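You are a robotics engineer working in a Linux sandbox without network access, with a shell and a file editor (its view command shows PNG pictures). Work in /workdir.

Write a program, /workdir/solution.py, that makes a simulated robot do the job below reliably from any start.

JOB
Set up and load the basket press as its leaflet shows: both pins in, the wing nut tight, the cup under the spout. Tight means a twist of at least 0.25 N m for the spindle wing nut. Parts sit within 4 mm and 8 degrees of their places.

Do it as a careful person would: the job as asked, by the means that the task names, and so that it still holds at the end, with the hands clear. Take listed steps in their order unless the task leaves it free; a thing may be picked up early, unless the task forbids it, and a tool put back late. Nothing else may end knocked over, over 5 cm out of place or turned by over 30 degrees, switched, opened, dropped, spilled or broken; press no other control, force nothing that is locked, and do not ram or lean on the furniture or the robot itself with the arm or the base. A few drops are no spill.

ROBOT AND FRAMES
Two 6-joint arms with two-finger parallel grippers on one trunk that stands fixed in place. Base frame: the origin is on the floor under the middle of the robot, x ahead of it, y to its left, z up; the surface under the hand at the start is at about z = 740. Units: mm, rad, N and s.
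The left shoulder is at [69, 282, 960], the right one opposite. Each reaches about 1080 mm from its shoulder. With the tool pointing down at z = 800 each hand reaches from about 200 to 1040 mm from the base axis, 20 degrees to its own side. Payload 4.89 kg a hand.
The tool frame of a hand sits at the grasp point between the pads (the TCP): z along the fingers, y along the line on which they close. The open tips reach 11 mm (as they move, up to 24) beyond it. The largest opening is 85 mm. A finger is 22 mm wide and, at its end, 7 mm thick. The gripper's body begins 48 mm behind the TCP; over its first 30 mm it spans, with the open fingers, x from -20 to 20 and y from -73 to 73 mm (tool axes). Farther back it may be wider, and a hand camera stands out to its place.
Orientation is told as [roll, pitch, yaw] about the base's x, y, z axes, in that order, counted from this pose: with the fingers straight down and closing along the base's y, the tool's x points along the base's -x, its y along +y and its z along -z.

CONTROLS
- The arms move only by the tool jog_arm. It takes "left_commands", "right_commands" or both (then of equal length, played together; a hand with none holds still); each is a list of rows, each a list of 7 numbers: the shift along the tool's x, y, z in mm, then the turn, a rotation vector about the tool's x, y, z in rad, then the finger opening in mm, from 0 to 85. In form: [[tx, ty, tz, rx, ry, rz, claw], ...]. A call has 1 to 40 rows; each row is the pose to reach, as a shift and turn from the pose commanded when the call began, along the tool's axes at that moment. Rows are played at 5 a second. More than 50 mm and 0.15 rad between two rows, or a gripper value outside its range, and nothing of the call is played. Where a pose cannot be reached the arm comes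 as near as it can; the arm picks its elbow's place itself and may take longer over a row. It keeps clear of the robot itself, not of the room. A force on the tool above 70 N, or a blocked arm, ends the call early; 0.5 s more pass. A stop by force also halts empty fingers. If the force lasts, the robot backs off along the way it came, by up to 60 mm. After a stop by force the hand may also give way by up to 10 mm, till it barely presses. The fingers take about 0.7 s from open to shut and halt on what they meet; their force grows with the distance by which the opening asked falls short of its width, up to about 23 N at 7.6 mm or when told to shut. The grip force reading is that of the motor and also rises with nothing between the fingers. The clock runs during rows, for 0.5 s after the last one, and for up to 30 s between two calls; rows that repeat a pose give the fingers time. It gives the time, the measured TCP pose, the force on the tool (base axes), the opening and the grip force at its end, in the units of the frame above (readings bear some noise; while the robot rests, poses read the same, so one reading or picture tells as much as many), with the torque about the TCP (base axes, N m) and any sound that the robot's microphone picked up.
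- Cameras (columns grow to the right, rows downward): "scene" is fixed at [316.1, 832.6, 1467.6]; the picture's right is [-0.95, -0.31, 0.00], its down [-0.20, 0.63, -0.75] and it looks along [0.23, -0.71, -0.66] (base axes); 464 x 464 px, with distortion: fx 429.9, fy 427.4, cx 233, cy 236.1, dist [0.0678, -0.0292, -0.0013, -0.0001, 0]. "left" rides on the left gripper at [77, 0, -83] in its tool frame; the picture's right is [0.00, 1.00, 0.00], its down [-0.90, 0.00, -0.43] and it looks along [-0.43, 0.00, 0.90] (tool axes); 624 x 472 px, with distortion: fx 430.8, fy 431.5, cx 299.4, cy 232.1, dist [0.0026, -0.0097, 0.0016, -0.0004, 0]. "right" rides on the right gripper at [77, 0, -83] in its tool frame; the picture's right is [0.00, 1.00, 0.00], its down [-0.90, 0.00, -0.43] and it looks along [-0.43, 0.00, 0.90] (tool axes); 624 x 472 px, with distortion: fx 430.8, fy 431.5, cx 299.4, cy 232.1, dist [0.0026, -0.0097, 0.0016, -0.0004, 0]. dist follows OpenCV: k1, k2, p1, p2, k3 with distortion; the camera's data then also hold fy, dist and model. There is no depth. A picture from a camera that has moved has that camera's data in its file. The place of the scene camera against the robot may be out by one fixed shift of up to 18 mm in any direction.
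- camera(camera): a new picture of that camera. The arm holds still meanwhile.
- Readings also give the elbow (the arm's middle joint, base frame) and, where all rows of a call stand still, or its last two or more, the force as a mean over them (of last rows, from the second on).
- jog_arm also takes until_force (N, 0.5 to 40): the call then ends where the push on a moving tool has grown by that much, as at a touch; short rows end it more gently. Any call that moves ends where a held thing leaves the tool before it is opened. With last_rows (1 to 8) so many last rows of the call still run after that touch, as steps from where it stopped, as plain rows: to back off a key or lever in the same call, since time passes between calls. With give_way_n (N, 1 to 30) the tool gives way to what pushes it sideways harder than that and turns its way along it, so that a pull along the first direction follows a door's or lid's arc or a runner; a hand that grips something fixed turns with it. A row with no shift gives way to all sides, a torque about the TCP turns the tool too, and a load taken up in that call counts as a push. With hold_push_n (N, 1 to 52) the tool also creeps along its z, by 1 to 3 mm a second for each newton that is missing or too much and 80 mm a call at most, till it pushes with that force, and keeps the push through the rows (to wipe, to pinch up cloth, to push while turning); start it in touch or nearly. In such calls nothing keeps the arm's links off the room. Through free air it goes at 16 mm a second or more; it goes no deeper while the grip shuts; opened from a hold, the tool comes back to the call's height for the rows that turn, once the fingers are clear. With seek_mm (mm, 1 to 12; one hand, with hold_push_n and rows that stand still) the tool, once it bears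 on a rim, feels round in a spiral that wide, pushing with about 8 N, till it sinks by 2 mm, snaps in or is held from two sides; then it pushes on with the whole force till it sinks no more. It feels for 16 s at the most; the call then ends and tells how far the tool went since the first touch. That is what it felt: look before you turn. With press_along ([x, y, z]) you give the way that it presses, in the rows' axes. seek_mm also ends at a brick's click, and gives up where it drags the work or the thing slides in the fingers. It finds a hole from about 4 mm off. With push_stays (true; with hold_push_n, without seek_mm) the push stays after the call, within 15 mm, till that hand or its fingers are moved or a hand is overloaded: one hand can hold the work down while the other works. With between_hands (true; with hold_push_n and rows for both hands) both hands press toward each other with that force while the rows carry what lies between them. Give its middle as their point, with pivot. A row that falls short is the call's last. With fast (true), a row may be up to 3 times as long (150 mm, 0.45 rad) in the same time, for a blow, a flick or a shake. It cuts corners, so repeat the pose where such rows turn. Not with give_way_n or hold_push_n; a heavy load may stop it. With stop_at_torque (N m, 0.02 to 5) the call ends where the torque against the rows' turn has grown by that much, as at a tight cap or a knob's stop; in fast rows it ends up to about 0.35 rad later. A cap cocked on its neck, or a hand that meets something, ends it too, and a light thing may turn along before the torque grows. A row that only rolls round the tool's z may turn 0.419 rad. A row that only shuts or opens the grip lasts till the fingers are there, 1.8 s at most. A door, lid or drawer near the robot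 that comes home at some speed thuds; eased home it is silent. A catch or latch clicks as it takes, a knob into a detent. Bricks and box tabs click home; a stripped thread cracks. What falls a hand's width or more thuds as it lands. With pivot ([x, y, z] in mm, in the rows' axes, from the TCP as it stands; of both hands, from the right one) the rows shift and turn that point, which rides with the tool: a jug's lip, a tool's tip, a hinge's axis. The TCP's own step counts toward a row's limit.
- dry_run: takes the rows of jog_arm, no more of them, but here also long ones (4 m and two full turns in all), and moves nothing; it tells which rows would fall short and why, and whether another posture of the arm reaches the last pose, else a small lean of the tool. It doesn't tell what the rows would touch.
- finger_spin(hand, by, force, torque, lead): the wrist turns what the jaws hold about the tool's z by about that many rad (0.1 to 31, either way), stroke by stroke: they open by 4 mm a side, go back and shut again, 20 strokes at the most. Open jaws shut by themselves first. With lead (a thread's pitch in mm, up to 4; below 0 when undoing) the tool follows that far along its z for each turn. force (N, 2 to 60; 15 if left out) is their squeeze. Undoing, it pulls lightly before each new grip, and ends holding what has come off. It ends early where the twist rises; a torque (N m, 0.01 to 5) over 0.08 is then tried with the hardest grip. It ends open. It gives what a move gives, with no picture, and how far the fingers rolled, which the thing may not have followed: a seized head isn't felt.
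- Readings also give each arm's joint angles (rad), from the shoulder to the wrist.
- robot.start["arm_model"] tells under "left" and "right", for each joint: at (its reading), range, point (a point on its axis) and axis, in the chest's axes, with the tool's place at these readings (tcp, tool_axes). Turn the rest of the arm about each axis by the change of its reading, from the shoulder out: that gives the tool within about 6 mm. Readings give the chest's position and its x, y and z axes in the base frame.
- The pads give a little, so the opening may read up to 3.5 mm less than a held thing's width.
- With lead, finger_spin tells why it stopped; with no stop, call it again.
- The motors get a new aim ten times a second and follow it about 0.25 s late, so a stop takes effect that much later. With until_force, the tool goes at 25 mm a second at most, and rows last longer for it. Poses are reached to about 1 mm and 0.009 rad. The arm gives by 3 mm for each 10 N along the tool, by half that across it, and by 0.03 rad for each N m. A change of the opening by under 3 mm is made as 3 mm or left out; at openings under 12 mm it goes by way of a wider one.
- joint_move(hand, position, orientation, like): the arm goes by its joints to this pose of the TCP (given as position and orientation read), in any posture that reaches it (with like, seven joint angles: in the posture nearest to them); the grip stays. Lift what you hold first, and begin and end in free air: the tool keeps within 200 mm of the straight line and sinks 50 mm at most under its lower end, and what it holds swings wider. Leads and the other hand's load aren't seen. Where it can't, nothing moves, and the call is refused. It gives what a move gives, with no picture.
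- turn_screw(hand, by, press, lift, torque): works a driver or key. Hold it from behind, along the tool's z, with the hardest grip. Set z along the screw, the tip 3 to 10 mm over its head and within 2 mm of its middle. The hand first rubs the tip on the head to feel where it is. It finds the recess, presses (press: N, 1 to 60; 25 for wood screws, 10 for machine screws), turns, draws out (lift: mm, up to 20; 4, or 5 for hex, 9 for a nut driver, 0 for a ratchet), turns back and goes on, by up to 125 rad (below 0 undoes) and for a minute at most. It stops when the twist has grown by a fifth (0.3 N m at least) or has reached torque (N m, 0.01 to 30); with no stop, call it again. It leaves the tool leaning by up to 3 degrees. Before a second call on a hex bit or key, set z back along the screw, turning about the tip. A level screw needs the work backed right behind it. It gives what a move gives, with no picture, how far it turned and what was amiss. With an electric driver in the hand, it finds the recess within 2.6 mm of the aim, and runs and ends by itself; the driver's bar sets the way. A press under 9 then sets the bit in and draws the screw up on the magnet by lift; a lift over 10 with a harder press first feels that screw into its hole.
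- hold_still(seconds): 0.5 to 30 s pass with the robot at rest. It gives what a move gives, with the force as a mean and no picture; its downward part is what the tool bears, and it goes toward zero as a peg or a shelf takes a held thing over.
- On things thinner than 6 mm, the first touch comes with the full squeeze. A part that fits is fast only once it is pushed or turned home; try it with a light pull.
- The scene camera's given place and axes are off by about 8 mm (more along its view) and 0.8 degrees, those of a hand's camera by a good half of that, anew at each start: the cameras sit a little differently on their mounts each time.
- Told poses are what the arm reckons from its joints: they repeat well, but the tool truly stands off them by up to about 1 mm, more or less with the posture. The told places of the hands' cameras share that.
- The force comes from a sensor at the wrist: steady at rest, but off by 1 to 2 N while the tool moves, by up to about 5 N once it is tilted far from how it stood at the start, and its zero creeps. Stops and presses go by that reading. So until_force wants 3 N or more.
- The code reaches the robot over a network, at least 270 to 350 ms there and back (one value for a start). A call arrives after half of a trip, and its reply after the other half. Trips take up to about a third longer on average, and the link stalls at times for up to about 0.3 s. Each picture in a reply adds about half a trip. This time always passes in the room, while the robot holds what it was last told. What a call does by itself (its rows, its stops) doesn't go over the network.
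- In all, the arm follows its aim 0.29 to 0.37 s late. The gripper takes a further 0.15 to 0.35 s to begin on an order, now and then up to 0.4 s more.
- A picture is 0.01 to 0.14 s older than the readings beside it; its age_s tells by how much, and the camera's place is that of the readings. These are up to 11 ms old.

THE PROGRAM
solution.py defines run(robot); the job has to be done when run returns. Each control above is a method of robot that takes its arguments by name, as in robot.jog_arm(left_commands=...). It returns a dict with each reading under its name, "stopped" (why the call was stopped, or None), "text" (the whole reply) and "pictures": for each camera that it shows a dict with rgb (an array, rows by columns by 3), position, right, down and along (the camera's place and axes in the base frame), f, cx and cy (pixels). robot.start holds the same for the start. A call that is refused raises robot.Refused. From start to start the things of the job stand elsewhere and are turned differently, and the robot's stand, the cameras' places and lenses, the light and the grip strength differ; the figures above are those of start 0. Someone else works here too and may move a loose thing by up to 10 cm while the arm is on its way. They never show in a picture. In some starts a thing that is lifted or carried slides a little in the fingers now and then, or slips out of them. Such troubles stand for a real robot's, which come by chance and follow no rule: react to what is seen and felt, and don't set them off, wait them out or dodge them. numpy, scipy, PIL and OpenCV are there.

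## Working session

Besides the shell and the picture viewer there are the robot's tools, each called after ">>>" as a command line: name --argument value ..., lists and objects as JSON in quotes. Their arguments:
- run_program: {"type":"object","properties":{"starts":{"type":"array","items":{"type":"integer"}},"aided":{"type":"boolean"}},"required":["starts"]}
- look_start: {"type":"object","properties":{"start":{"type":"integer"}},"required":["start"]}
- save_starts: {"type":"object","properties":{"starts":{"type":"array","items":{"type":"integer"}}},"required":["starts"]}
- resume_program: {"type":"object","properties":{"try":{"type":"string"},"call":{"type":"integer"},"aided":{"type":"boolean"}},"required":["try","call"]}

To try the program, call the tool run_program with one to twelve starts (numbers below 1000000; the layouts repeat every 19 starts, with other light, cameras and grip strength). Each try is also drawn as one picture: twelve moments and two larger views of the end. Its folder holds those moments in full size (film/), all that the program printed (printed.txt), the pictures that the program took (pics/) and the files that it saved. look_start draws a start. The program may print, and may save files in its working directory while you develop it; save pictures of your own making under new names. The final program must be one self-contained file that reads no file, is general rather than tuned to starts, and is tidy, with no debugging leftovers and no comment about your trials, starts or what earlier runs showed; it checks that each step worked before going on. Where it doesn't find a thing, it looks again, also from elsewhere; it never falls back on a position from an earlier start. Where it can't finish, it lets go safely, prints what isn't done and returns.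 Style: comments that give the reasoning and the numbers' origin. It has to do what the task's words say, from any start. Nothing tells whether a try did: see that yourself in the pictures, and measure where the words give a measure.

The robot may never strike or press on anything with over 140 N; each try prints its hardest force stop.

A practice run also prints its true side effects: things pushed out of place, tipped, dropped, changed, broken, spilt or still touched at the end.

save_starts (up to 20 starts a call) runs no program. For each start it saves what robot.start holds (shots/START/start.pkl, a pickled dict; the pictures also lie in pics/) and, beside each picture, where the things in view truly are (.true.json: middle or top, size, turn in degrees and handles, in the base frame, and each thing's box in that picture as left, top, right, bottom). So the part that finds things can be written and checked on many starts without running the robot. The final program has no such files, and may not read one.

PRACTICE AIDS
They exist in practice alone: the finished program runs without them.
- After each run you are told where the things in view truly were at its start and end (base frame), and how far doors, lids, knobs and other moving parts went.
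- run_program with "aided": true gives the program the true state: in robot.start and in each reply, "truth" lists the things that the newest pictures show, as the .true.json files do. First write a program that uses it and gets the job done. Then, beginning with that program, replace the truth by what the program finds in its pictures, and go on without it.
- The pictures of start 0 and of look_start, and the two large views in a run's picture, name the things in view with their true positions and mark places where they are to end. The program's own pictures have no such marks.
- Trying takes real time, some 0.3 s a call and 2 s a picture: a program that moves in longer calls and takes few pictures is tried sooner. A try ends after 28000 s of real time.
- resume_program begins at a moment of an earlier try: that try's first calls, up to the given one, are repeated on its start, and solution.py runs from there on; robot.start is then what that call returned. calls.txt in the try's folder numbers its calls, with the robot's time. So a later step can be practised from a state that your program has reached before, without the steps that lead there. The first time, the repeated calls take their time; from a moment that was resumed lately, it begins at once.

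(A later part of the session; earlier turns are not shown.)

```bash
cd /workdir; ls; wc -l src/*.py; cat src/g_arm.py
```

```text
dev
pics
runs
shots
solution.py
src
start0
trace.txt
view
    98 src/a_geom.py
   145 src/b_shape.py
    67 src/c_kit.py
   247 src/d_vision.py
   246 src/e_find.py
   128 src/f_body.py
   290 src/g_arm.py
   357 src/h_plan.py
   194 src/i_bench.py
   448 src/j_job.py
  2220 total
# --------------------------------------------------------------------------------------
# Moving: what stands in the way, and arms that go round it.
# --------------------------------------------------------------------------------------
FAR = 40.0  # clearances are only worked out up to this
TRAVEL_MARGIN = 15.0


class Trouble(Exception):
    """A step did not work out; the caller may try it another way."""


class Stuck(Exception):
    """The job cannot go on."""


class Surprise(Trouble):
    """The hand felt something else than it should have, near a point."""

    def __init__(self, point, message):
        super().__init__(message)
        self.point = point


class Lost(Surprise):
    """A thing is no longer where it was thought to be."""

    def __init__(self, thing, message):
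        super().__init__(thing.middle, message)
        self.thing = thing


class Thing:
    """Something on the table, with the pose at which it was last seen or left."""

    def __init__(self, shape, T, kind=None, margin=0.0):
        self.shape, self.pose, self.kind, self.margin = shape, T, kind, margin
        self.place = None  # the place in the press that it fills

    @property
    def middle(self):
        return apply(self.pose, self.shape.middle)

    def balls(self):
        points = self.shape.points[::len(self.shape.points) // 200 + 1]
        return np.c_[points, np.zeros(len(points))]


def moved(T, balls):
    return np.c_[apply(T, balls[:, :3]), balls[:, 3]]


def ball_gap(a, b):
    return (cdist(a[:, :3], b[:, :3]) - a[:, 3:] - b[:, 3]).min()


class World:
    def __init__(self, table):
        self.table = table
        self.unseen = 290.0  # till the table is surveyed, anything may stand a leaflet high on it
        self.things, self.press = [], None
        self.floor_plan = None  # places on the table, and the room that clutter leaves round each
        self.failed = []  # the grasps that did not work

    def bare_room(self, points):
        """How far points are from the table's edge and from all on it that is not of the kit."""
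        places, room = self.floor_plan
        cells = (points[:, :2] - places[0, 0, :2]) / (places[1, 1, :2] - places[0, 0, :2])
        return ndimage.map_coordinates(room, cells.T, order=0)

    def headroom(self, balls):
        """The least height of the balls over the table, and over what may lie on it unseen."""
        over = balls[:, 0] > 150  # the table begins in front of the robot's stand
        return min((balls[over, 2] - balls[over, 3]).min(initial=np.inf) - self.table - self.unseen, FAR)

    def clearance(self, balls, ignore=()):
        """The least distance of the balls from the things on the table."""
        points, radii = balls[:, :3], balls[:, 3]
        least = FAR
        for thing in self.things:
            if thing not in ignore:
                near = np.linalg.norm(points - thing.middle, axis=1) - radii < thing.shape.radius + FAR
                if near.any():
                    distance = thing.shape.distance(apply(inv(thing.pose), points[near]))
                    least = min(least, (distance - radii[near]).min() - thing.margin)
        return least

    def bulk(self, ignore=()):
        return [(thing.shape, thing.pose) for thing in self.things if thing not in ignore]


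class Arm:
    def __init__(self, robot, side, world):
        self.robot, self.side, self.world = robot, side, world
        self.outward = 1 if side == "left" else -1
        chest = pose(robot.start["chest position"])
        chest[:3, :3] = np.array(robot.start["chest axes"]).T
        self.kinematics = Kinematics(robot.start["arm_model"][side], chest, self.outward)
        self.lens, self.other = Lens(), None
        self.held, self.hold, self.grasp = None, None, None  # hold: its pose in the tool's frame
        self.note(robot.start)
        self.told_aim, self.asked_opening = self.told, WIDE  # what was last commanded
        self.mount = inv(self.told) @ View(robot.start["pictures"][side], self.lens, self.screws).told

    # ---- readings and pictures
    def note(self, reply):
        def reading(name):
            return np.array(reply[f"{self.side}_{name}"], float)

        self.told = pose(reading("position"), Rotation.from_euler("xyz", reading("orientation")).as_rotvec()) @ TOOL_DOWN
        self.joints = reading("joint angles")[[0, 1, 3, 4, 5, 6]]
        self.screws = self.kinematics.screws(self.joints)
        self.force, self.torque = reading("force"), reading("wrist_torque")
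        self.opening, self.squeeze = float(reading("opening")), float(reading("grasp_force"))
        self.stopped = reply["stopped"]
        if self.held:
            self.held.pose = self.tool @ self.hold

    @property
    def tool(self):
        return self.lens.correction(self.screws) @ self.told

    @property
    def aim(self):
        return self.lens.correction(self.screws) @ self.told_aim

    def fingers(self):
        return [(FINGER, self.tool @ T) for T in finger_poses(min(self.opening, WIDE))]

    def look(self):
        picture = self.robot.camera(camera=self.side)["pictures"][self.side]
        return View(picture, self.lens, self.screws, self.fingers() + self.other.fingers())

    def aimed(self, target, distance, heading=0.0, slant=0.0):
        """The tool pose from which the camera sees the target, slanting by that much toward heading."""
        camera = flat(*target, heading) @ pose(turn=(0, -slant, 0)) @ TOOL_DOWN @ flat(z=-distance, yaw=np.pi / 2)
        return camera @ inv(self.mount @ self.lens.offset)

    def downward(self):
        """The way down, along the tool's axes."""
        return [float(-part) for part in self.aim[2, :3]]

    # ---- plain moves
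    def send(self, poses, opening=None, **options):
        """Play tool poses as rows; returns why it stopped early, if it did."""
        if opening is not None:
            self.asked_opening = float(np.clip(opening, 0, WIDE))
        poses = list(poses)
        while poses:
            rows = []
            while poses and len(rows) < 40:
                step = inv(self.aim) @ poses[0]
                if rows and np.linalg.norm(turn_of(step)) > 3.1416:  # a rotation vector wraps at pi
                    break
                rows.append([*map(float, step[:3, 3]), *map(float, turn_of(step)), self.asked_opening])
                last = self.told_aim @ pose(rows[-1][:3], rows[-1][3:6])
                poses.pop(0)
            reply = self.robot.jog_arm(**{f"{self.side}_commands": rows}, **options)
            self.note(reply)
            self.other.note(reply)
            self.told_aim = self.told if self.stopped or "hold_push_n" in options else last
            if self.held and self.opening < self.grasp.width / 2:
                thing, self.held = self.held, None
                raise Lost(thing, f"the {thing.kind.name} slipped out of the fingers")
            if self.stopped:
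                break
        return self.stopped

    def line(self, goal, step=25.0, opening=None, **options):
        return self.send(steps(self.aim, goal, step), opening, **options)

    def rise(self, *heights):
        """Go straight up through these heights, one row each."""
        self.send([shifted(self.aim, height * UP) for height in heights])

    def grip(self, opening):
        self.send([self.aim] * 2, opening)

    # ---- planned moves
    def body(self, joints):
        """The arm and its hand as balls, for the other arm to keep off."""
        hand = moved(self.kinematics.tool(joints), gripper_balls(round(self.opening)))
        return np.vstack([*self.kinematics.balls(joints), hand[::2]])

    def clearance(self, path, gripper):
        """The least clearance along a list of joint angles: from things and arms, and from the table."""
        other, balls, least = self.other.body(self.other.joints), [], FAR
        for joints in path:
            wrist, tube, links = self.kinematics.balls(joints)
            hand = moved(self.kinematics.tool(joints), gripper)
            balls.append(np.vstack([hand, wrist, tube, links]))
            least = min(least, ball_gap(hand[hand[:, 3] > 8], np.vstack([tube, links])), ball_gap(balls[-1], other))
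        balls = np.vstack(balls)
        return np.array([min(least, self.world.clearance(balls, [self.held])), self.world.headroom(balls)])

    def room(self, T, opening, ignore=()):
        """The clearance at one tool pose, as if the other arm were away; the tips may near the table."""
        world, joints = self.world, self.kinematics.solve(T, slack=0.12)
        hand = moved(T, gripper_balls(round(opening)))
        if joints is None or hand[:, 2].min() < world.table + 0.4:
            return -np.inf
        wrist, tube, links = self.kinematics.balls(joints)
        bulky = hand[hand[:, 3] > 8]
        # The smooth tube is 38 mm in radius: at a pinch its margin can be spent.
        near_tube = world.clearance(tube, ignore)
        return min(ball_gap(bulky, np.vstack([tube, links])) - 10, max(near_tube, (near_tube + 21) / 4),
                   world.headroom(np.vstack([bulky, wrist, links])),
                   world.clearance(np.vstack([hand, wrist, links]), ignore))

    def sweep(self, start, end, step, turn):
        """Joint angles from start to end, so close that the tool moves by step and turn at most."""
        tools = [self.kinematics.tool(joints) for joints in np.linspace(start, end, 7)]
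        count = 6 * max(max(d / step, a / turn) for d, a in map(gap, tools, tools[1:]))
        return np.linspace(start, end, int(count) + 2)

    def route(self, goal, opening):
        """A short chain of joint angles to the goal that keeps clear of everything."""
        solve = self.kinematics.solve
        gripper = gripper_balls(round(self.opening))
        if self.held:
            gripper = np.vstack([gripper, moved(self.hold, self.held.balls())])
        elif abs(opening - self.opening) > 5:
            gripper = np.vstack([gripper, gripper_balls(round(opening))])
        ends = [self.joints, solve(goal, slack=0.0)]
        if ends[1] is None:
            raise Trouble("a pose lies out of reach")
        # A leg that begins or ends in a tight place may stay as tight.
        margins = [np.minimum(TRAVEL_MARGIN, self.clearance([end], gripper) - 1) for end in ends]
        if margins[1].min() < -5:
            raise Trouble("a pose is not clear")
        nodes, blocked, free = list(ends), set(), set()
        rng = np.random.default_rng(1)
        for scatter in (0, 0.15, 0.3, 0.5):
            # Waypoints: raised, and where the reach gives out drawn in toward the shoulder.
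            for share, rise in itertools.product((0, 0.5, 1), (50, 110, 180, 260, 340)):
                T = self.kinematics.tool(ends[0] + share * (ends[1] - ends[0]) + rng.normal(size=6) * scatter)
                back = unit((self.kinematics.base - T[:3, 3]) * (1, 1, 0))
                options = (solve(shifted(T, rise * UP + pull * back)) for pull in (0, 60, 130, 220))
                joints = next((option for option in options if option is not None), None)
                if joints is not None and self.clearance([joints], gripper).min() > TRAVEL_MARGIN:
                    nodes.append(joints)
            places = np.array([self.kinematics.tool(joints)[:3, 3] for joints in nodes])
            costs = cdist(places, places) + 60 * cdist(nodes, nodes) + 30
            if margins[0][1] < 0:  # a hand that is down among unseen things leaves upward
                blocked |= {(0, k) for k in np.flatnonzero(unit(places - places[0])[:, 2] < 0.6)}
            while chain := cheapest_chain(costs, blocked):
                for leg in zip(chain, chain[1:]):
                    if leg not in free:
                        margin = np.min([(TRAVEL_MARGIN,) * 2] + [margins[k] for k in leg if k < 2], axis=0)
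                        path = self.sweep(nodes[leg[0]], nodes[leg[1]], 15, 0.12)
                        if (self.clearance(path, gripper) < margin).any():
                            blocked.add(leg)
                            break
                        free.add(leg)
                else:
                    return [nodes[k] for k in chain]
        raise Trouble("no clear way")

    def travel(self, goal, opening=None):
        # Rows count from the commanded pose, which is not told after a stop. In free air the
        # reading stands for it.
        self.told_aim = self.told
        opening = self.asked_opening if opening is None else opening
        chain = self.route(goal, opening)
        step = 30 if self.held else 45  # a row may be 50 mm and 0.15 rad
        path = np.vstack([self.sweep(a, b, step, 0.13)[1:] for a, b in zip(chain, chain[1:])])
        poses = [self.aim] + [self.kinematics.tool(joints) for joints in path]
        # Ease in and out.
        poses = [between(poses[0], poses[1], 0.35)] + poses[1:-1] + [between(poses[-2], goal, 0.7), goal, goal]
        self.send(poses, opening)
        if self.stopped or gap(self.tool, goal)[0] > 12:
            raise Trouble(f"the {self.side} arm did not get there ({self.stopped})")
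        self.told_aim = self.told


def cheapest_chain(costs, blocked):
    """Dijkstra from node 0 to node 1, leaving out the blocked legs."""
    queue, done = [(0.0, (0,))], set()
    while queue:
        cost, chain = heapq.heappop(queue)
        here = chain[-1]
        if here == 1:
            return chain
        if here not in done:
            done.add(here)
            for there in range(len(costs)):
                if there not in done and (here, there) not in blocked:
                    heapq.heappush(queue, (cost + costs[here, there], chain + (there,)))
    return None
```

```bash
cd /workdir; cat src/f_body.py; cat dev/build.py; cat dev/fake.py
```

```text
# --------------------------------------------------------------------------------------
# The robot's body: gripper outline (measured from pictures of one hand) and arm geometry.
# --------------------------------------------------------------------------------------
WIDE = 85.0
FINGER = Shape(Solid(box(-11.5, 11.5, 0, 7.5), -38, 0.5, edges=""),
               Solid(box(-11.5, 11.5, 7, 14), -38, -5, edges=""),
               Solid(box(-16, 16, -2, 34), -58, -34, edges=""))


def tip_reach(opening):
    """How far the fingertips stand past the TCP: they swing on a 57 mm link, from 11 to 24.7."""
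    return np.sqrt(57.15 ** 2 - (opening / 2 - 5.2) ** 2) - 32.4


def finger_poses(opening):
    return [flat(yaw=turn) @ pose((0, opening / 2, tip_reach(opening))) for turn in (0, np.pi)]


def beads(a, b, radius, spacing=None):
    """Balls (x, y, z, radius) that fill the rod from a to b."""
    a, b = np.array(a, float), np.array(b, float)
    count = int(np.linalg.norm(b - a) / (spacing or 0.7 * radius)) + 2
    return np.c_[np.linspace(a, b, count), np.full(count, float(radius))]


@functools.lru_cache(maxsize=None)
def gripper_balls(opening):
    """The gripper as balls in the tool's frame; the radii hold a margin, none at the pads."""
    y, tip = opening / 2, tip_reach(opening)
    knuckle = (66 - 0.08 * (WIDE - opening), -88 + 0.27 * (WIDE - opening))
    side = [beads((x, y + dy, tip), (x, y + dy, tip - 37), 0, 5)
            for x in (-11, -5.5, 0, 5.5, 11) for dy in (0, 7)]
    side += [beads((x, y + 13, tip - 7), (x, y + 13, tip - 37), 0.5, 6) for x in (-8, 0, 8)]
    for x in (-1, 1):
        side += [beads((7 * x, y + 7, tip - 44), (7 * x, y + 25, tip - 48), 8.5),
                 beads((7 * x, y + 25, tip - 48), (7 * x, *knuckle), 8.5),
                 beads((8 * x, y + 7, tip - 44), (13 * x, 13, -77), 8.5)]
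    side += [beads((0, 6, -66), (0, 26, -84), 19)]
    side = np.vstack(side)
    return np.vstack([side, side * (1, -1, 1, 1), beads((0, 0, -125), (0, 0, -200), 44),
                      beads((-36, 0, -100), (-36, 0, -110), 26), beads((45, 0, -118), (82, 0, -100), 22)])


class Kinematics:
    """A six-joint arm with an offset wrist, in the posture it starts in (elbow up)."""

    def __init__(self, model, chest, outward):
        points = apply(chest, model["point"])
        self.base, self.outward = points[0], outward
        self.limits = np.array(model["range"], float)[[0, 1, 3, 4, 5, 6]]
        self.shoulder_in = np.linalg.norm(points[1] - points[0])
        self.wrist_in = np.linalg.norm(points[5] - points[4])
        self.forearm = np.linalg.norm(points[4] - points[3])
        across = unit(points[0] - points[1])
        self.elbow_in = (points[0] - points[3]) @ across
        self.upper_arm = np.linalg.norm(np.cross(points[3] - points[1], across))
        axis = chest[:3, :3] @ np.array(model["axis"][5], float)
        tcp = apply(chest, model["tcp"])
        self.wrist_link = abs((points[6] - points[5]) @ axis)
        self.tool_length = np.linalg.norm(np.cross(tcp - points[5], axis))

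    def _frame(self, heading):
        return np.array([np.cos(heading), np.sin(heading), 0]), np.array([-np.sin(heading), np.cos(heading), 0])

    def solve(self, T, slack=0.05):
        """Joint angles for a tool pose, or None if it lies out of reach or near a joint's end."""
        axis = T[:3, 2]
        wrist = T[:3, 3] - self.tool_length * axis - self.base
        offset, distance = self.elbow_in + self.wrist_in, np.hypot(wrist[0], wrist[1])
        if distance < 1.5 * offset:
            return None
        heading = np.arctan2(wrist[1], wrist[0]) + self.outward * np.arcsin(offset / distance)
        ahead, left = self._frame(heading)
        swing = np.arccos(np.clip(-self.outward * axis @ left, -1, 1))
        # Pointing inward the wrist is singular; folded outward, the hand meets the forearm at 2.6.
        if not 0.4 + slack < swing < 2.45 - slack:
            return None
        link = unit(np.cross(axis, left))
        forward, rise = (wrist - self.wrist_link * link) @ ahead, (wrist - self.wrist_link * link)[2]
        bend = (forward ** 2 + rise ** 2 - self.upper_arm ** 2 - self.forearm ** 2) / (2 * self.upper_arm * self.forearm)
        if not -1 < bend < np.cos(0.2 + slack):  # an arm almost straight follows badly
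            return None
        elbow = np.arccos(bend)
        shoulder = np.arctan2(forward, rise) - np.arctan2(self.forearm * np.sin(elbow),
                                                          self.upper_arm + self.forearm * bend)
        pitch = np.arctan2(-link[2], link @ ahead)
        roll = np.arctan2(np.cross(-link, T[:3, 0]) @ axis, -link @ T[:3, 0])
        joints = np.array([-self.outward * heading, shoulder, elbow, shoulder + elbow - pitch, swing,
                           -self.outward * roll])
        inside = (joints > self.limits[:, 0] + slack) & (joints < self.limits[:, 1] - slack)
        return joints if inside.all() else None

    def chain(self, joints):
        """Elbow, the three wrist points, the sideways direction and the tool's pose."""
        ahead, left = self._frame(-self.outward * joints[0])
        inward = -self.outward * left
        shoulder, fore, pitch = joints[1], joints[1] + joints[2], joints[1] + joints[2] - joints[3]
        elbow = self.base + self.elbow_in * inward + self.upper_arm * (np.sin(shoulder) * ahead + np.cos(shoulder) * UP)
        first = elbow + self.forearm * (np.sin(fore) * ahead + np.cos(fore) * UP)
        second = first + self.wrist_in * inward
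        link = np.cos(pitch) * ahead - np.sin(pitch) * UP
        third = second + self.wrist_link * link
        axis = np.sin(joints[4]) * np.cross(left, link) + np.cos(joints[4]) * inward
        T = np.eye(4)
        T[:3] = np.c_[-link, np.cross(link, axis), axis, third + self.tool_length * axis]
        return elbow, first, second, third, inward, T @ flat(yaw=-self.outward * joints[5])

    def tool(self, joints):
        return self.chain(joints)[-1]

    def screws(self, joints):
        """How each joint shifts and turns the hand, per rad: one column a joint, in the base frame."""
        back = inv(self.tool(joints))
        return np.transpose([twist_of(self.tool(joints + step) @ back) for step in 1e-4 * np.eye(6)]) / 1e-4

    def balls(self, joints):
        """The wrist, the forearm's tube and the other links as balls, 8 to 12 mm thicker than they are."""
        elbow, first, second, third, inward, T = self.chain(joints)
        link, axis, fore = unit(third - second), T[:3, 2], unit(first - elbow)
        upper, shoulder = elbow + (self.shoulder_in - self.elbow_in) * inward, self.base + self.shoulder_in * inward
        wrist = [beads(first, second, 50), beads(second - 20 * link, third, 50),
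                 beads(third - 20 * axis, third + 40 * axis, 48)]
        links = [np.array([(*first - 20 * inward, 49), (*first + 30 * fore, 45)]),
                 beads(elbow, upper + 10 * inward, 63, spacing=25), beads(upper, shoulder, 60, spacing=30),
                 beads(shoulder, self.base, 72), beads(self.base, self.base - 160 * UP, 80)]
        return np.vstack(wrist), beads(elbow, first, 50, spacing=20), np.vstack(links)


import sys,glob,base64,zlib,argparse,os
p=argparse.ArgumentParser(); p.add_argument('--last',type=int,default=99); p.add_argument('--resume'); p.add_argument('--first',type=int,default=0)
p.add_argument('--verbose',action='store_true'); p.add_argument('--final',action='store_true'); p.add_argument('--nolog',action='store_true'); p.add_argument('--extra'); a=p.parse_args()
s=''.join(open(f).read() for f in sorted(glob.glob('/workdir/src/[a-z]_*.py')))
if not a.final:
    R=''
    if a.resume:
        import pickle
        b=open(f'/workdir/runs/{a.resume}/state{a.first}.pkl','rb').read(); R=base64.b64encode(zlib.compress(b)).decode(); print('resume at call',pickle.loads(b)['calls'])
    s+=f'\n\nFIRST={a.first}; LAST={a.last}; VERBOSE={a.verbose}; KEEP={not a.nolog}\nRESUME={R!r}\n'+open('/workdir/dev/wrap.py').read()
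    if a.extra: s+=open(a.extra).read()
compile(s,'solution.py','exec'); open('/workdir/solution.py','w').write(s)
# a kinematic stand-in for the robot, to catch plain mistakes before a run
import pickle,sys,numpy as np,runpy
from scipy.spatial.transform import Rotation as Rot
G=runpy.run_path('/workdir/solution.py')
class Fake:
    Refused=RuntimeError
    def __init__(s,n):
        s.start=pickle.load(open(f'/workdir/shots/{n}/start.pkl','rb')); s.r=dict(s.start)
        w=G['World'](740); s.a={k:G['Arm'](s,k,w) for k in('left','right')}; s.rows=0
    def jog_arm(s,**k):
        for side in s.a:
            if side+'_commands' in k:
                a=s.a[side]; prev=np.eye(4); rows=k[side+'_commands']; assert len(rows)<=40
                for r in rows:
                    D=G['pose'](r[:3],r[3:6]); d,an=G['gap'](prev,D); assert d<=50 and an<=0.15,(d,an); prev=D; s.rows+=1
                a.tool=a.tool@D; q=a.kinematics.solve(a.tool,0)
                s.r[side+'_position']=a.tool[:3,3]; s.r[side+'_orientation']=Rot.from_matrix((a.tool@G['TOOL_DOWN'])[:3,:3]).as_euler('xyz'); s.r[side+'_joint angles']=np.insert(q,2,0)
                print(side,len(rows),a.tool[:3,3].round(),q.round(2))
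        return s.r
    def camera(s,camera): return s.start
G['run'](Fake(int(sys.argv[1])))
```

```bash
cd /workdir; cat src/i_bench.py; cat src/j_job.py
```

```text
# --------------------------------------------------------------------------------------
# Knowing the table: a survey with both hand cameras, and a fresh look before each grasp.
# --------------------------------------------------------------------------------------
AREA = np.array([(170, -700), (1200, 700)])  # all that the arms can reach of the table
STOCK = {SILVER_HALF: 1, BLACK_HALF: 1, MASH_BAG: 2, HALF_MOON: 2, THRUST_PLATE: 1, WING_NUT: 1,
         MUST_CUP: 1, BASKET_PIN: 2, PIN_HOLDER: 1, PRESS_BLOCK: 2}
SEEN = 0.3  # the least support of a fit to a part that is looked at closely


class Bench:
    """The two arms, and what they know of the table."""

    def __init__(self, robot):
        self.world = World(TABLE)
        self.arms = [Arm(robot, side, self.world) for side in ("left", "right")]
        self.arms[0].other, self.arms[1].other = self.arms[::-1]

    def park(self, arm):
        aside = flat(340, arm.outward * 600, self.world.table + 400) @ TOOL_DOWN
        if not arm.held and gap(arm.tool, aside)[0] > 20:
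            arm.travel(aside, WIDE)

    def visit(self, arm, T):
        """The view from a tool pose, in a list that is empty if the arm cannot get there."""
        try:
            self.park(arm.other)
            arm.travel(T, WIDE)
        except Trouble:
            return []
        return [arm.look()]

    def sweep_table(self, shift=0.0):
        """Views of the whole table from above; the hand turns between them, for the calibration."""
        views = []
        for arm in self.arms:
            for x, y, heading, slant in ((400, 450, 0.2, 0), (420, 130, -0.9, 0), (670, 110, 0.6, 0.1), (950, 120, -0.5, 0.5),
                                         (900, 450, 0.1, 0.4), (640, 520, 1.2, 0.2)):
                target = (x + shift, arm.outward * (y - shift), self.world.table)
                views += self.visit(arm, arm.aimed(target, 490, arm.outward * heading + shift / 100, slant))
        return views

    def look_round(self, arm, target, distance, count, slants=(-0.5, -0.15, 0.2, 0.55), start=None):
        """Views of a point from as different sides as the arm can reach, beginning near the pose start."""
        def apart(A, B):
            return np.dot(gap(A @ arm.mount, B @ arm.mount), (1, 60))

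        start = arm.tool if start is None else start
        easels = [(thing.shape, thing.pose) for thing in self.world.things if thing.shape is EASEL]
        options = [arm.aimed(target, distance, heading, slant)
                   for heading in np.arange(12) * np.pi / 6 for slant in slants]
        options = [T for T in options if arm.room(T, WIDE) > 20 and not any(
            shape.hides(apply(inv(U), [target]), (inv(U) @ T @ arm.mount)[:3, 3])[0] for shape, U in easels)]
        views, visited = [], []
        while options and len(views) < count:
            ranks = [-min(apart(T, U) for U in visited) if visited else apart(T, start) for T in options]
            visited.append(options.pop(int(np.argmin(ranks))))
            views += self.visit(arm, visited[-1])
        return views

    def look_at(self, target, distance, count):
        """Views of a point by the nearer arm, and by the other one as far as they are too few."""
        views = []
        for arm in sorted(self.arms, key=lambda arm: np.linalg.norm(target - arm.kinematics.base)):
            views += self.look_round(arm, target, distance, count - len(views))
        return views

    def survey(self):
        """Find the press, set the cameras right on it, then find the easels and the parts."""
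        world, views = self.world, []
        for shift in (0, 90, -70):
            views += self.sweep_table(shift)
            learn_wood(views, world.table)
            guesses = Chart(views, *AREA, world.table).matches(THE_PRESS, THE_PRESS.rests[0])[:1]
            if guesses:
                press = fit(PRESS, guesses[0], views, (5, 5, 0.01, 1e-5, 1e-5, 0.04))[0]
                press, support = calibrate(press, views, (6, 3, 1.5))
                if support > 0.5:
                    break
        else:
            raise Trouble("the press was not found")
        world.press = Thing(PRESS, press)
        world.things = [world.press]
        while len(world.things) < 5:
            T = Chart(views, *(AREA + ((0, -300), (100, 300))), world.table, world.bulk([world.press])).easel()
            if T is None:
                break
            world.things.append(Thing(EASEL, T, margin=3.0))
        with self.wary():
            for arm in self.arms[::-1]:  # only close views tell a camera's shift from its turn
                views += self.look_round(arm, apply(press, (-30, 0, 70)), 235, 5)
        world.press.pose = calibrate(press, views, (4, 2, 1, 0))[0]
        world.table = world.press.pose[2, 3]
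        chart = self.chart(views, *AREA)
        for kind in STOCK:
            finds = chart.find(kind, world.bulk(), kind.rests[:1])[:STOCK[kind]]
            world.things += [Thing(kind.shape, T, kind) for quality, T in finds if quality > kind.bar]
        world.floor_plan = chart.bare([thing for thing in world.things if thing.kind])
        with self.wary():
            self.track_down(chart)

    @contextlib.contextmanager
    def wary(self):
        """Keep the arms over the tallest loose part, as long as it is unsure what lies where."""
        self.world.unseen = HALF_HEIGHT + 10
        try:
            yield
        finally:
            self.world.unseen = 0.0

    def chart(self, views, low, high):
        easels = [(thing.shape, thing.pose) for thing in self.world.things if thing.shape is EASEL]
        return Chart(views, low, high, self.world.table, easels)

    def missing(self, kind):
        return STOCK[kind] - sum(thing.kind is kind for thing in self.world.things)

    def track_down(self, chart):
        """Look closely at what may be a missing part, standing or fallen over."""
        world = self.world
        for kind in filter(self.missing, STOCK):
            leads = [(quality, apply(T, kind.shape.middle)) for quality, T in chart.find(kind, world.bulk(), kind.rests, 6)]
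            # What has been there from the start is likelier to be clutter.
            leads = [(quality * (1 if world.bare_room(middle[None])[0] else 0.6), middle) for quality, middle in leads]
            for quality, middle in sorted(leads, key=lambda lead: -lead[0])[:3]:
                if self.missing(kind) and quality > 0.5 * kind.bar:
                    self.examine(kind, middle)

    def examine(self, kind, middle):
        """Add the part that close views show at a point, however it lies, if there is one."""
        world, views = self.world, self.look_at(middle, 230, 3)
        reach = kind.shape.radius + 40
        finds = self.chart(views, middle - reach, middle + reach).find(kind, world.bulk(), kind.rests, 4) if views else []
        for quality, T in finds[:1]:
            if quality > 0.85 * kind.bar:
                if not kind.upright(T):  # a fallen part rests only roughly as was assumed
                    T = fit(kind.shape, T, views, (2, 2, 3, 0.15, 0.15, 0.08), world.bulk())[0]
                world.things.append(Thing(kind.shape, T, kind))

    def review(self, point):
        """Look round a point, where something may have been moved or have fallen."""
        world = self.world
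        spot = np.array([*point[:2], world.table])
        with self.wary():
            views = self.look_at(spot, 420, 3)
            for thing in [thing for thing in world.things if thing.kind and not thing.place]:
                if sum(view.shows(thing.middle[None], world.bulk([thing]))[0] for view in views) > 1:
                    try:
                        self.see_again(thing, views)
                    except Lost:
                        world.things.remove(thing)
            if views:
                self.track_down(self.chart(views, spot - 280, spot + 280))

    def search(self, kind):
        """Look over the whole table for a loose part of a kind."""
        for shift in (60, -50):
            with self.wary():
                self.track_down(self.chart(self.sweep_table(shift), *AREA))
            if any(thing.kind is kind and not thing.place for thing in self.world.things):
                return
        raise Stuck(f"a {kind.name} was not found")

    def see_again(self, thing, views):
        """Fit a loose thing anew."""
        kind, world = thing.kind, self.world
        axes, spread = flat(*thing.middle, yaw_of(thing.pose @ inv(kind.rest))), (3, 3, 0.1, 1e-5, 1e-5, 0.08)
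        # Only two views tell how a fallen part leans, and whether a pin lies with one end raised.
        if len(views) > 1 and not kind.upright(thing.pose):
            spread = (3, 3, 1, 0.06, 0.06, 0.1)
        elif len(views) > 1 and kind is BASKET_PIN:
            spread = (3, 3, 1, 1e-5, 0.08, 0.1)
        T, support = fit(thing.shape, thing.pose, views, spread, world.bulk([thing]), axes)
        if support * kind.likeness([T], views, [view.open_pixels() for view in views])[0] ** 0.15 < SEEN:
            raise Lost(thing, f"the {kind.name} is not where it had been")
        thing.pose = shifted(T, max(0.0, world.table - apply(T, thing.shape.points)[:, 2].min()) * UP)

    def see_press(self, views):
        """The press as these views have it: this takes out what the arm is off by in this posture."""
        press = self.world.press
        T, support = fit(PRESS, press.pose, views, (0.4, 0.4, 0.2, 1e-5, 1e-5, 0.001), self.world.bulk([press]))
        return T if support > 0.4 else press.pose

    def free_spots(self, thing, rest):
        """Poses on bare table, clear of all else, in which a thing can be laid down; near ones first."""
        world, centred = self.world, shifted(rest, -apply(rest, thing.shape.middle) * (1, 1, 0))
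        reach = np.linalg.norm(apply(centred, thing.shape.corners)[:, :2], axis=1).max()
        places, room = (array[::10, ::10] for array in world.floor_plan)
        places = places[room > max(reach, 40)]  # the fingers need room as well
        middle = np.array([520, 0, world.table])  # both arms reach well here
        order = np.argsort(np.linalg.norm(places - middle, axis=1) + 0.3 * np.linalg.norm(places - thing.middle, axis=1))
        clear = (place for place in places[order] if world.clearance(np.array([(*place + 20 * UP, reach)]), [thing]) > 35)
        return [flat(*place, yaw) @ centred for place in itertools.islice(clear, 12) for yaw in np.arange(8) * np.pi / 4]


# --------------------------------------------------------------------------------------
# The job: take each part, bring it to its place, and see that it sits there.
# --------------------------------------------------------------------------------------
class Wrench:
    """A hand that works the nut from straight above, holding its hub between the wings."""
    PITCH = 2.0
    CLEAR = 68.0  # this opening passes round the wings
    TWIST = 0.6  # N m: the 0.25 that is asked for, and twice the reading's chatter on top

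    def __init__(self, arm, nut):
        self.arm, self.nut, self.hold = arm, nut, GRASPS[WING_NUT][0].tool
        self.level, self.roll = NUT_LEVEL, 0.0  # the nut's height, and the wrist's last joint

    def tool_at(self, level, roll):
        arm = self.arm
        for turn in (0, np.pi):
            joints = arm.kinematics.solve(arm.world.press.pose @ flat(z=level, yaw=turn) @ self.hold)
            if joints is not None:
                return arm.kinematics.tool(np.r_[joints[:5], -arm.outward * roll])
        raise Trouble("the wing nut is out of reach")

    def room(self):
        try:
            return min(self.arm.room(self.tool_at(NUT_LEVEL + height, roll), self.CLEAR, [self.nut])
                       for height in (0, HOVER) for roll in np.arange(-1.6, 2.9, 0.4))
        except Trouble:
            return -np.inf

    def rolled(self, end):
        """Rolls from the present one to end; a row that only rolls may take 0.419 rad."""
        return np.linspace(self.roll, end, int(abs(end - self.roll) / 0.4) + 2)[1:]

    def stroke(self):
        """Up to half a turn with the nut; tells whether the twist rose."""
        def level(roll):
            return max(self.level - (roll - self.roll) * self.PITCH / (2 * np.pi), NUT_LEVEL)

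        arm = self.arm
        arm.grip(0)
        stopped = arm.send([self.tool_at(level(roll), roll) for roll in self.rolled(np.pi / 2)], stop_at_torque=0.12)
        reached = -arm.outward * arm.joints[5] if stopped else np.pi / 2
        self.level, self.roll = level(reached), reached
        return bool(stopped)

    def pull_tight(self):
        """Turn on in small steps, each held still for a steady reading; tells whether it got tight.

        The hub slips in the pads till the wings bear on the fingers, some 0.45 rad on.
        """
        arm, twists = self.arm, [0.0]
        while self.roll < 2.85 and min(twists[-2:]) < self.TWIST:
            self.roll += 0.05 if twists[-1] > self.TWIST / 2 else 0.1
            arm.send([self.tool_at(self.level, self.roll)] * 4)
            twists.append(arm.torque[2])
        arm.grip(WIDE)
        arm.send([arm.aim] * 3)
        return min(twists[-2:]) - arm.torque[2] > 0.8 * self.TWIST

    def screw_down(self, seen):
        """Work the nut from where it is seen, in the press's frame; tells whether it got tight."""
        arm, press = self.arm, self.arm.world.press.pose
        self.level = max(seen[2, 3], NUT_LEVEL)
        self.roll = wrap(yaw_of(inv(self.tool_at(self.level, 0)) @ press @ seen @ self.hold), np.pi)
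        arm.line(self.tool_at(self.level + 40, self.roll), opening=self.CLEAR)
        tight = False
        if not arm.line(self.tool_at(self.level, self.roll), step=5, until_force=6):
            for _ in range(int(2 * (self.level - NUT_LEVEL) / self.PITCH) + 5):
                if self.stroke():
                    tight = self.pull_tight()
                    break
                arm.grip(self.CLEAR)
                arm.send([self.tool_at(self.level, roll) for roll in self.rolled(-np.pi / 2)])
                self.roll = -np.pi / 2
        arm.rise(5, 15, 30, 45, 60)
        self.nut.pose = press @ flat(z=self.level)
        return tight


class Job(Bench):
    def __init__(self, robot):
        super().__init__(robot)
        self.places = leaflet()

    # ---- taking and laying down
    def choose(self, place):
        """The move that brings a thing to a place or nearer to it: (method, thing, details)."""
        loose = [thing for thing in self.world.things if thing.kind is place.kind and thing.place in (None, place)]
        if not loose:
            self.search(place.kind)
            return self.choose(place)
        plans = [Plans(self.arms, thing, place, self.free_spots(thing, thing.kind.rest))
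                 for thing in [thing for thing in loose if thing.place] or loose]
        least, move = np.inf, None
        for way, method, bound in ((Plans.direct, self.bring, 5), (Plans.way_round, self.move_over, np.inf),
< truncated lines 289-346 >
...""
        thing, view = arm.held, arm.look()
        pads = arm.tool @ flat(z=tip_reach(arm.opening) - 8)
        sight = unit(pads[:3, 3] - view.eye)

        def fitted(way, spread):
            x, _, z = way @ pads[:3, :3]
            return fit(thing.shape, thing.pose, [view], spread, axes=pads @ pose(turn=(0, np.arctan2(x, z), 0)))

        still = fitted(sight, (0.8, 0.8, 0.05, 0.015, 0.03, 0.02))
        slid = fitted(-UP, (0.6, 0.8, 6, 0.03, 0.25, 0.05))
        shown = abs((apply(slid[0], thing.shape.middle) - thing.middle) @ np.cross(sight, pads[:3, 1]))
        changed = shown > 1.8 and slid[1] > still[1] - 0.03 or gap(slid[0], still[0])[1] > 0.05 and slid[1] > still[1] + 0.08
        T, support = slid if changed or still[1] < SEEN else still
        if support < SEEN:
            raise Trouble(f"the {thing.kind.name} does not lie in the fingers as it should")
        arm.hold, thing.pose = inv(arm.tool) @ T, T
        return view

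    def best_target(self, arm, targets, place=None):
        """The target to which the held thing is best brought, as it lies in the fingers now."""
        grasp = copy.copy(arm.grasp)
        grasp.tool = inv(arm.hold)
        target = cheapest((0.002 * rank, T, functools.partial(giving_cost, arm, arm.held, grasp, T, place))
                          for rank, T in enumerate(targets))[1]
        if target is None:
            raise Trouble(f"the {arm.held.kind.name} cannot be set down as it is held")
        return target

    def touch_down(self, arm, tool, force=4):
        """Lower the held thing till it stands; returns how much higher than planned that was."""
        arm.line(shifted(tool, -4 * UP), step=2, until_force=force)
        return arm.tool[2, 3] - tool[2, 3]

    def let_go(self, arm, height=60):
        arm.held = None
        arm.grip(arm.grasp.release)
        arm.rise(4, 10, *np.linspace(20, height, int(height / 25) + 1))

    def lay_down(self, arm, target):
        """Set the held thing down on the table."""
        thing = arm.held
        self.park(arm.other)
        arm.travel(shifted(target, 80 * UP) @ inv(arm.hold))
        with contextlib.suppress(Trouble):  # if it cannot be seen, the touch tells the height
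            self.see_hold(arm)
        if not arm.line(shifted(target, 12 * UP) @ inv(arm.hold), step=5, until_force=6):
            self.touch_down(arm, target @ inv(arm.hold))
        self.let_go(arm)
        thing.pose = target

    def put_aside(self, arm):
        """Stand the held thing on bare table, or else lay it down there as the hand has it."""
        thing = arm.held
        try:
            target = self.best_target(arm, self.free_spots(thing, thing.kind.rest))
        except Trouble:
            rest = TOOL_DOWN @ arm.hold
            lowest = min(apply(rest, thing.shape.corners)[:, 2].min(), -tip_reach(arm.opening) - 2)
            self.lay_down(arm, self.best_target(arm, self.free_spots(thing, shifted(rest, -lowest * UP))))
            raise Lost(thing, f"the {thing.kind.name} could not be stood upright") from None
        self.lay_down(arm, target)

    # ---- moves that make a thing easier to take
    def move_over(self, thing, arm, grasp, spot):
        self.take(arm, thing, grasp)
        self.lay_down(arm, self.best_target(arm, [spot] + self.free_spots(thing, thing.kind.rest)))

    def pass_over(self, thing, giver, first, second, meeting):
        """Take a fallen thing, and pass it to the other hand, which stands it on the table."""
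        taker = giver.other
        self.take(giver, thing, first)
        giver.travel(meeting @ inv(giver.hold))
        with contextlib.suppress(Trouble):  # the second camera gives another chance
            self.see_hold(giver)
        taker.travel(thing.pose @ second.tool @ flat(z=-HOVER), WIDE)
        T, support = fit(thing.shape, thing.pose, [giver.look(), taker.look()], (2, 2, 2, 0.05, 0.05, 0.05))
        if support < SEEN:
            raise Trouble(f"the {thing.kind.name} is not seen between the hands")
        giver.hold, thing.pose = inv(giver.tool) @ T, T
        self.close_on(taker, thing, second)
        giver.held = None
        giver.grip(first.opening)
        giver.line(giver.aim @ flat(z=-60), step=10)
        self.put_aside(taker)

    def drag(self, thing, arm, touch, shift):
        """Slide a thing over the table; 6 N on the rubber tips hold better than its underside does."""
        self.approach(arm, thing, thing.pose @ touch)
        tool = thing.pose @ touch
        arm.grip(0)
        arm.line(shifted(tool, 20 * UP), step=12)
        if arm.line(shifted(tool, -5 * UP), step=4, until_force=4):
            arm.send(steps(arm.aim, shifted(arm.aim, shift), 5), hold_push_n=6, press_along=arm.downward())
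            thing.pose = shifted(thing.pose, (arm.tool - tool)[:3, 3] * (1, 1, 0))
        arm.rise(5, 15, 30, 50)
        self.review(thing.middle)

    # ---- setting in
    def set_in(self, arm, place, target):
        """Bring the held thing to its place and let go of it there; returns the tool's pose there."""
        world, thing = self.world, arm.held
        targets = sorted((world.press.pose @ variant for variant in place.variants), key=lambda T: gap(T, target)[1])
        variant = inv(world.press.pose) @ self.best_target(arm, targets, place)

        def tool_at(press, height, entry=1):
            T = release_pose(world, place, press @ shifted(variant, entry * place.entry), arm.hold, arm.grasp.width)
            return shifted(T, height * UP) @ inv(arm.hold)

        def line_up(height):
            views = [self.see_hold(arm)]
            press = self.see_press(views)
            if place.kind is BASKET_PIN:
                for half in self.places[:2]:
                    with contextlib.suppress(Lost):
                        self.measure(half, views)
            self.best_target(arm, [world.press.pose @ variant], place)
            arm.line(tool_at(press, height), step=10)
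            return press

        bottom = apply(tool_at(world.press.pose, 0) @ arm.hold, thing.shape.points)[:, 2].min() - world.table
        above, near = place.above - bottom, max(0.0, place.mouth + 6 - bottom)
        arm.travel(tool_at(world.press.pose, above))
        for _ in range(3):
            try:
                if not arm.line(tool_at(line_up(above), near), step=5, until_force=6):
                    press = line_up(near)
                    if self.seat(arm, place, tool_at(press, 0), tool_at(press, 0, 0)):
                        break
            except Trouble:
                if arm.held:
                    arm.line(shifted(arm.aim, (tool_at(world.press.pose, above) - arm.aim)[2, 3] * UP), step=15)
                raise
            arm.line(shifted(arm.aim, (tool_at(world.press.pose, 0) - arm.aim)[:3, 3] * (1, 1, 0) + 2 * UP), step=3)
            arm.line(tool_at(world.press.pose, above), step=15)
        else:
            raise Surprise(world.press.middle, f"the {place.name} does not go into its place")
        if place.thread:
            self.start_thread(arm)
        tool, thing.place, place.thing = arm.aim, place, thing
        self.let_go(arm, max(60, world.table + place.above + 22 - arm.tool[2, 3]))
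        if not place.thread:
            thing.pose = world.press.pose @ variant
        return tool

    def seat(self, arm, place, beside, tool):
        """The last few mm; tells whether the held thing got to its place."""
        if place.drop:
            return not arm.line(tool, step=3, until_force=5)
        if place.entry.any():
            if arm.line(shifted(beside, 4 * UP), step=2, until_force=5):
                return False
            arm.line(shifted(tool, 4 * UP), step=2, until_force=5)
            tool = shifted(tool, (arm.aim - tool)[:3, 3] * (1, 1, 0))
        if place.kind is BASKET_PIN:
            return self.thread_pin(arm, tool)
        return self.touch_down(arm, tool, 7 if place.mouth == SPINDLE_TOP else 4) < 3

    def thread_pin(self, arm, tool):
        """Lower the held pin through both lugs into the post; tells whether it went in.

        The point goes into each lug's hole where that is seen, and draws the lug along to the next.
        """
        post, path = (tool @ arm.hold)[:3, 3], []
        for half, depths in ((self.places[1], (-4, 6)), (self.places[0], (6, 13.5))):
            holes = apply(half.thing.pose, [(0, -POST_Y, 0), (0, POST_Y, 0)])
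            aside = min((holes - post) * (1, 1, 0), key=np.linalg.norm)
            path += [shifted(tool, aside + (PIN_SHAFT - depth) * UP) for depth in depths]
        path = [arm.aim, *path, shifted(tool, (PIN_SHAFT - 13.5) * UP), shifted(tool, -8 * UP)]
        rows = [T for A, B in zip(path, path[1:]) for T in steps(A, B, 1.5)]
        # The post begins 15 mm down. A pin that is 5 mm into it finds the rest of its way alone;
        # one that meets nothing at all has missed the lugs.
        return bool(arm.send(rows, until_force=7)) and arm.tool[2, 3] - tool[2, 3] < PIN_SHAFT - 20

    def measure(self, place, views):
        """Fit the part in a place against the press; returns its pose in the press's frame."""
        world, thing = self.world, place.thing
        press = self.see_press(views)
        turns = np.arange(10) * np.pi / 10 if place.thread else [0.0]  # the nut's wings may point anywhere
        close, wide = (max((fit(thing.shape, thing.pose @ flat(yaw=turn), views, spread, world.bulk([thing]))
                            for turn in turns), key=lambda pair: pair[1])
                       for spread in ((1.5, 1.5, 0.8, 0.01, 0.01, 0.04), (4, 4, 4, 0.08, 0.08, 0.15)))
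        T, support = wide if wide[1] > close[1] + 0.05 else close
        if support < SEEN:
            raise Lost(thing, f"the {place.name} is not seen in its place")
        thing.pose = world.press.pose @ inv(press) @ T
        return inv(press) @ T

    def sits(self, place, views):
        """Whether a part sits well in its place; a doubt is settled by views from other sides."""
        # The job allows 4 mm and 0.14 rad. The halves have to be closer, for the lugs to meet.
        limits = (2.5, 0.03) if place.kind in HALVES else (4.0, 0.12) if place.drop else (3.0, 0.1)
        with contextlib.suppress(Lost):
            if np.less(place.error(self.measure(place, views)), limits).all():
                return True
        views = views + self.look_at(place.thing.middle, 230, 2)
        return np.less(place.error(self.measure(place, views)), limits).all()

    # ---- the wing nut
    def start_thread(self, arm):
        """Turn the held nut onto the first thread under a light push, so that it stays."""
        axis = self.world.press.pose
        turns = [axis @ flat(yaw=-turn) @ inv(axis) @ arm.aim for turn in np.linspace(0, FIRST_TURN, 12)[1:]]
        arm.send(turns, hold_push_n=4, press_along=arm.downward())

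    def tighten(self, place):
        """Run the nut down and pull it tight; returns views of it."""
        nut = place.thing
        wrenches = [Wrench(arm, nut) for arm in sorted(self.arms, key=lambda arm: gap(arm.tool, nut.pose)[0])]
        wrench = next((wrench for wrench in wrenches if wrench.room() > 1), None)
        if wrench is None:
            raise Stuck("there is no room to turn the wing nut")
        tight = False
        for _ in range(4):
            views = self.visit(wrench.arm, wrench.tool_at(NUT_LEVEL + HOVER, 0))
            if tight:
                return views
            seen = self.measure(place, views)
            if np.hypot(*seen[:2, 3]) > 3.5 or tilt_of(seen) > 0.12:
                raise Trouble("the wing nut is not square on the spindle")
            tight = wrench.screw_down(seen)
        raise Stuck("the wing nut does not come tight")

    # ---- the whole
    def aim_beside_twin(self, place):
        """Aim a bag or board 1 mm clear of the spindle, and 2.5 mm clear of its twin as that lies."""
        outward, turn = 1.0, 0.0
        for twin in self.places:
            if twin.kind is place.kind and twin.thing and twin is not place:
                off = inv(self.world.press.pose @ twin.pose) @ twin.thing.pose
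                # Right in their places the two leave 1.4 mm between them, and 3.4 mm to the wall.
                outward, turn = np.clip(1.1 - off[0, 3], outward, 3.0), np.clip(yaw_of(off), -0.06, 0.06)
        place.variants = [place.pose @ flat(yaw=turn) @ flat(x=outward)]

    def bring(self, thing, arm, grasp, target, place):
        self.take(arm, thing, grasp)
        tool = self.set_in(arm, place, target)
        if not place.thread:
            views = self.visit(arm, tool @ flat(z=-HOVER - 20)) or self.look_at(thing.middle, 230, 1)
            place.done = self.sits(place, views)

    def attempt(self, place):
        """One try at a step of the leaflet; tells whether the step is over."""
        if place.drop:
            self.aim_beside_twin(place)
        if not (place.thread and place.thing):
            method, thing, details = self.choose(place)
            method(thing, *details)
        if place.thread and place.thing:
            place.done = self.sits(place, self.tighten(place))
        return place.done or place.thing and (place.drop or place.thread)

    def fill(self, place):
        """Do a step of the leaflet, and try it anew as long as something goes amiss."""
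        doubts = []  # points round which the table may have changed
        self.world.failed.clear()
        for _ in range(14):
            try:
                for arm in self.arms:
                    if arm.held:
                        self.put_aside(arm)
                while doubts:
                    self.review(doubts.pop())
                if self.attempt(place):
                    return
            except Trouble as trouble:
                print(f"{place.name}: {trouble}")
                if isinstance(trouble, Surprise):
                    doubts.append(trouble.point)
                if isinstance(trouble, Lost):
                    self.world.things.remove(trouble.thing)
                    if trouble.thing.place:
                        trouble.thing.place.thing, trouble.thing.place.done = None, False
        raise Stuck(f"the {place.name} did not get into its place")

    def withdraw(self):
        """Set down what is still held, and take both hands away."""
        for arm in self.arms:
            with contextlib.suppress(Trouble):
                if arm.held:
                    self.put_aside(arm)
            with contextlib.suppress(Trouble):
                if not arm.held:
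                    self.park(arm)


def run(robot):
    job = Job(robot)
    try:
        job.survey()
        for place in job.places:
            job.fill(place)
    except (Stuck, Trouble, robot.Refused) as reason:
        print(f"Stopped: {reason}")
    job.withdraw()
    undone = [place.name for place in job.places if not place.done]
    print("Not done: " + ", ".join(undone) if undone else "The press is set up and loaded.")
```

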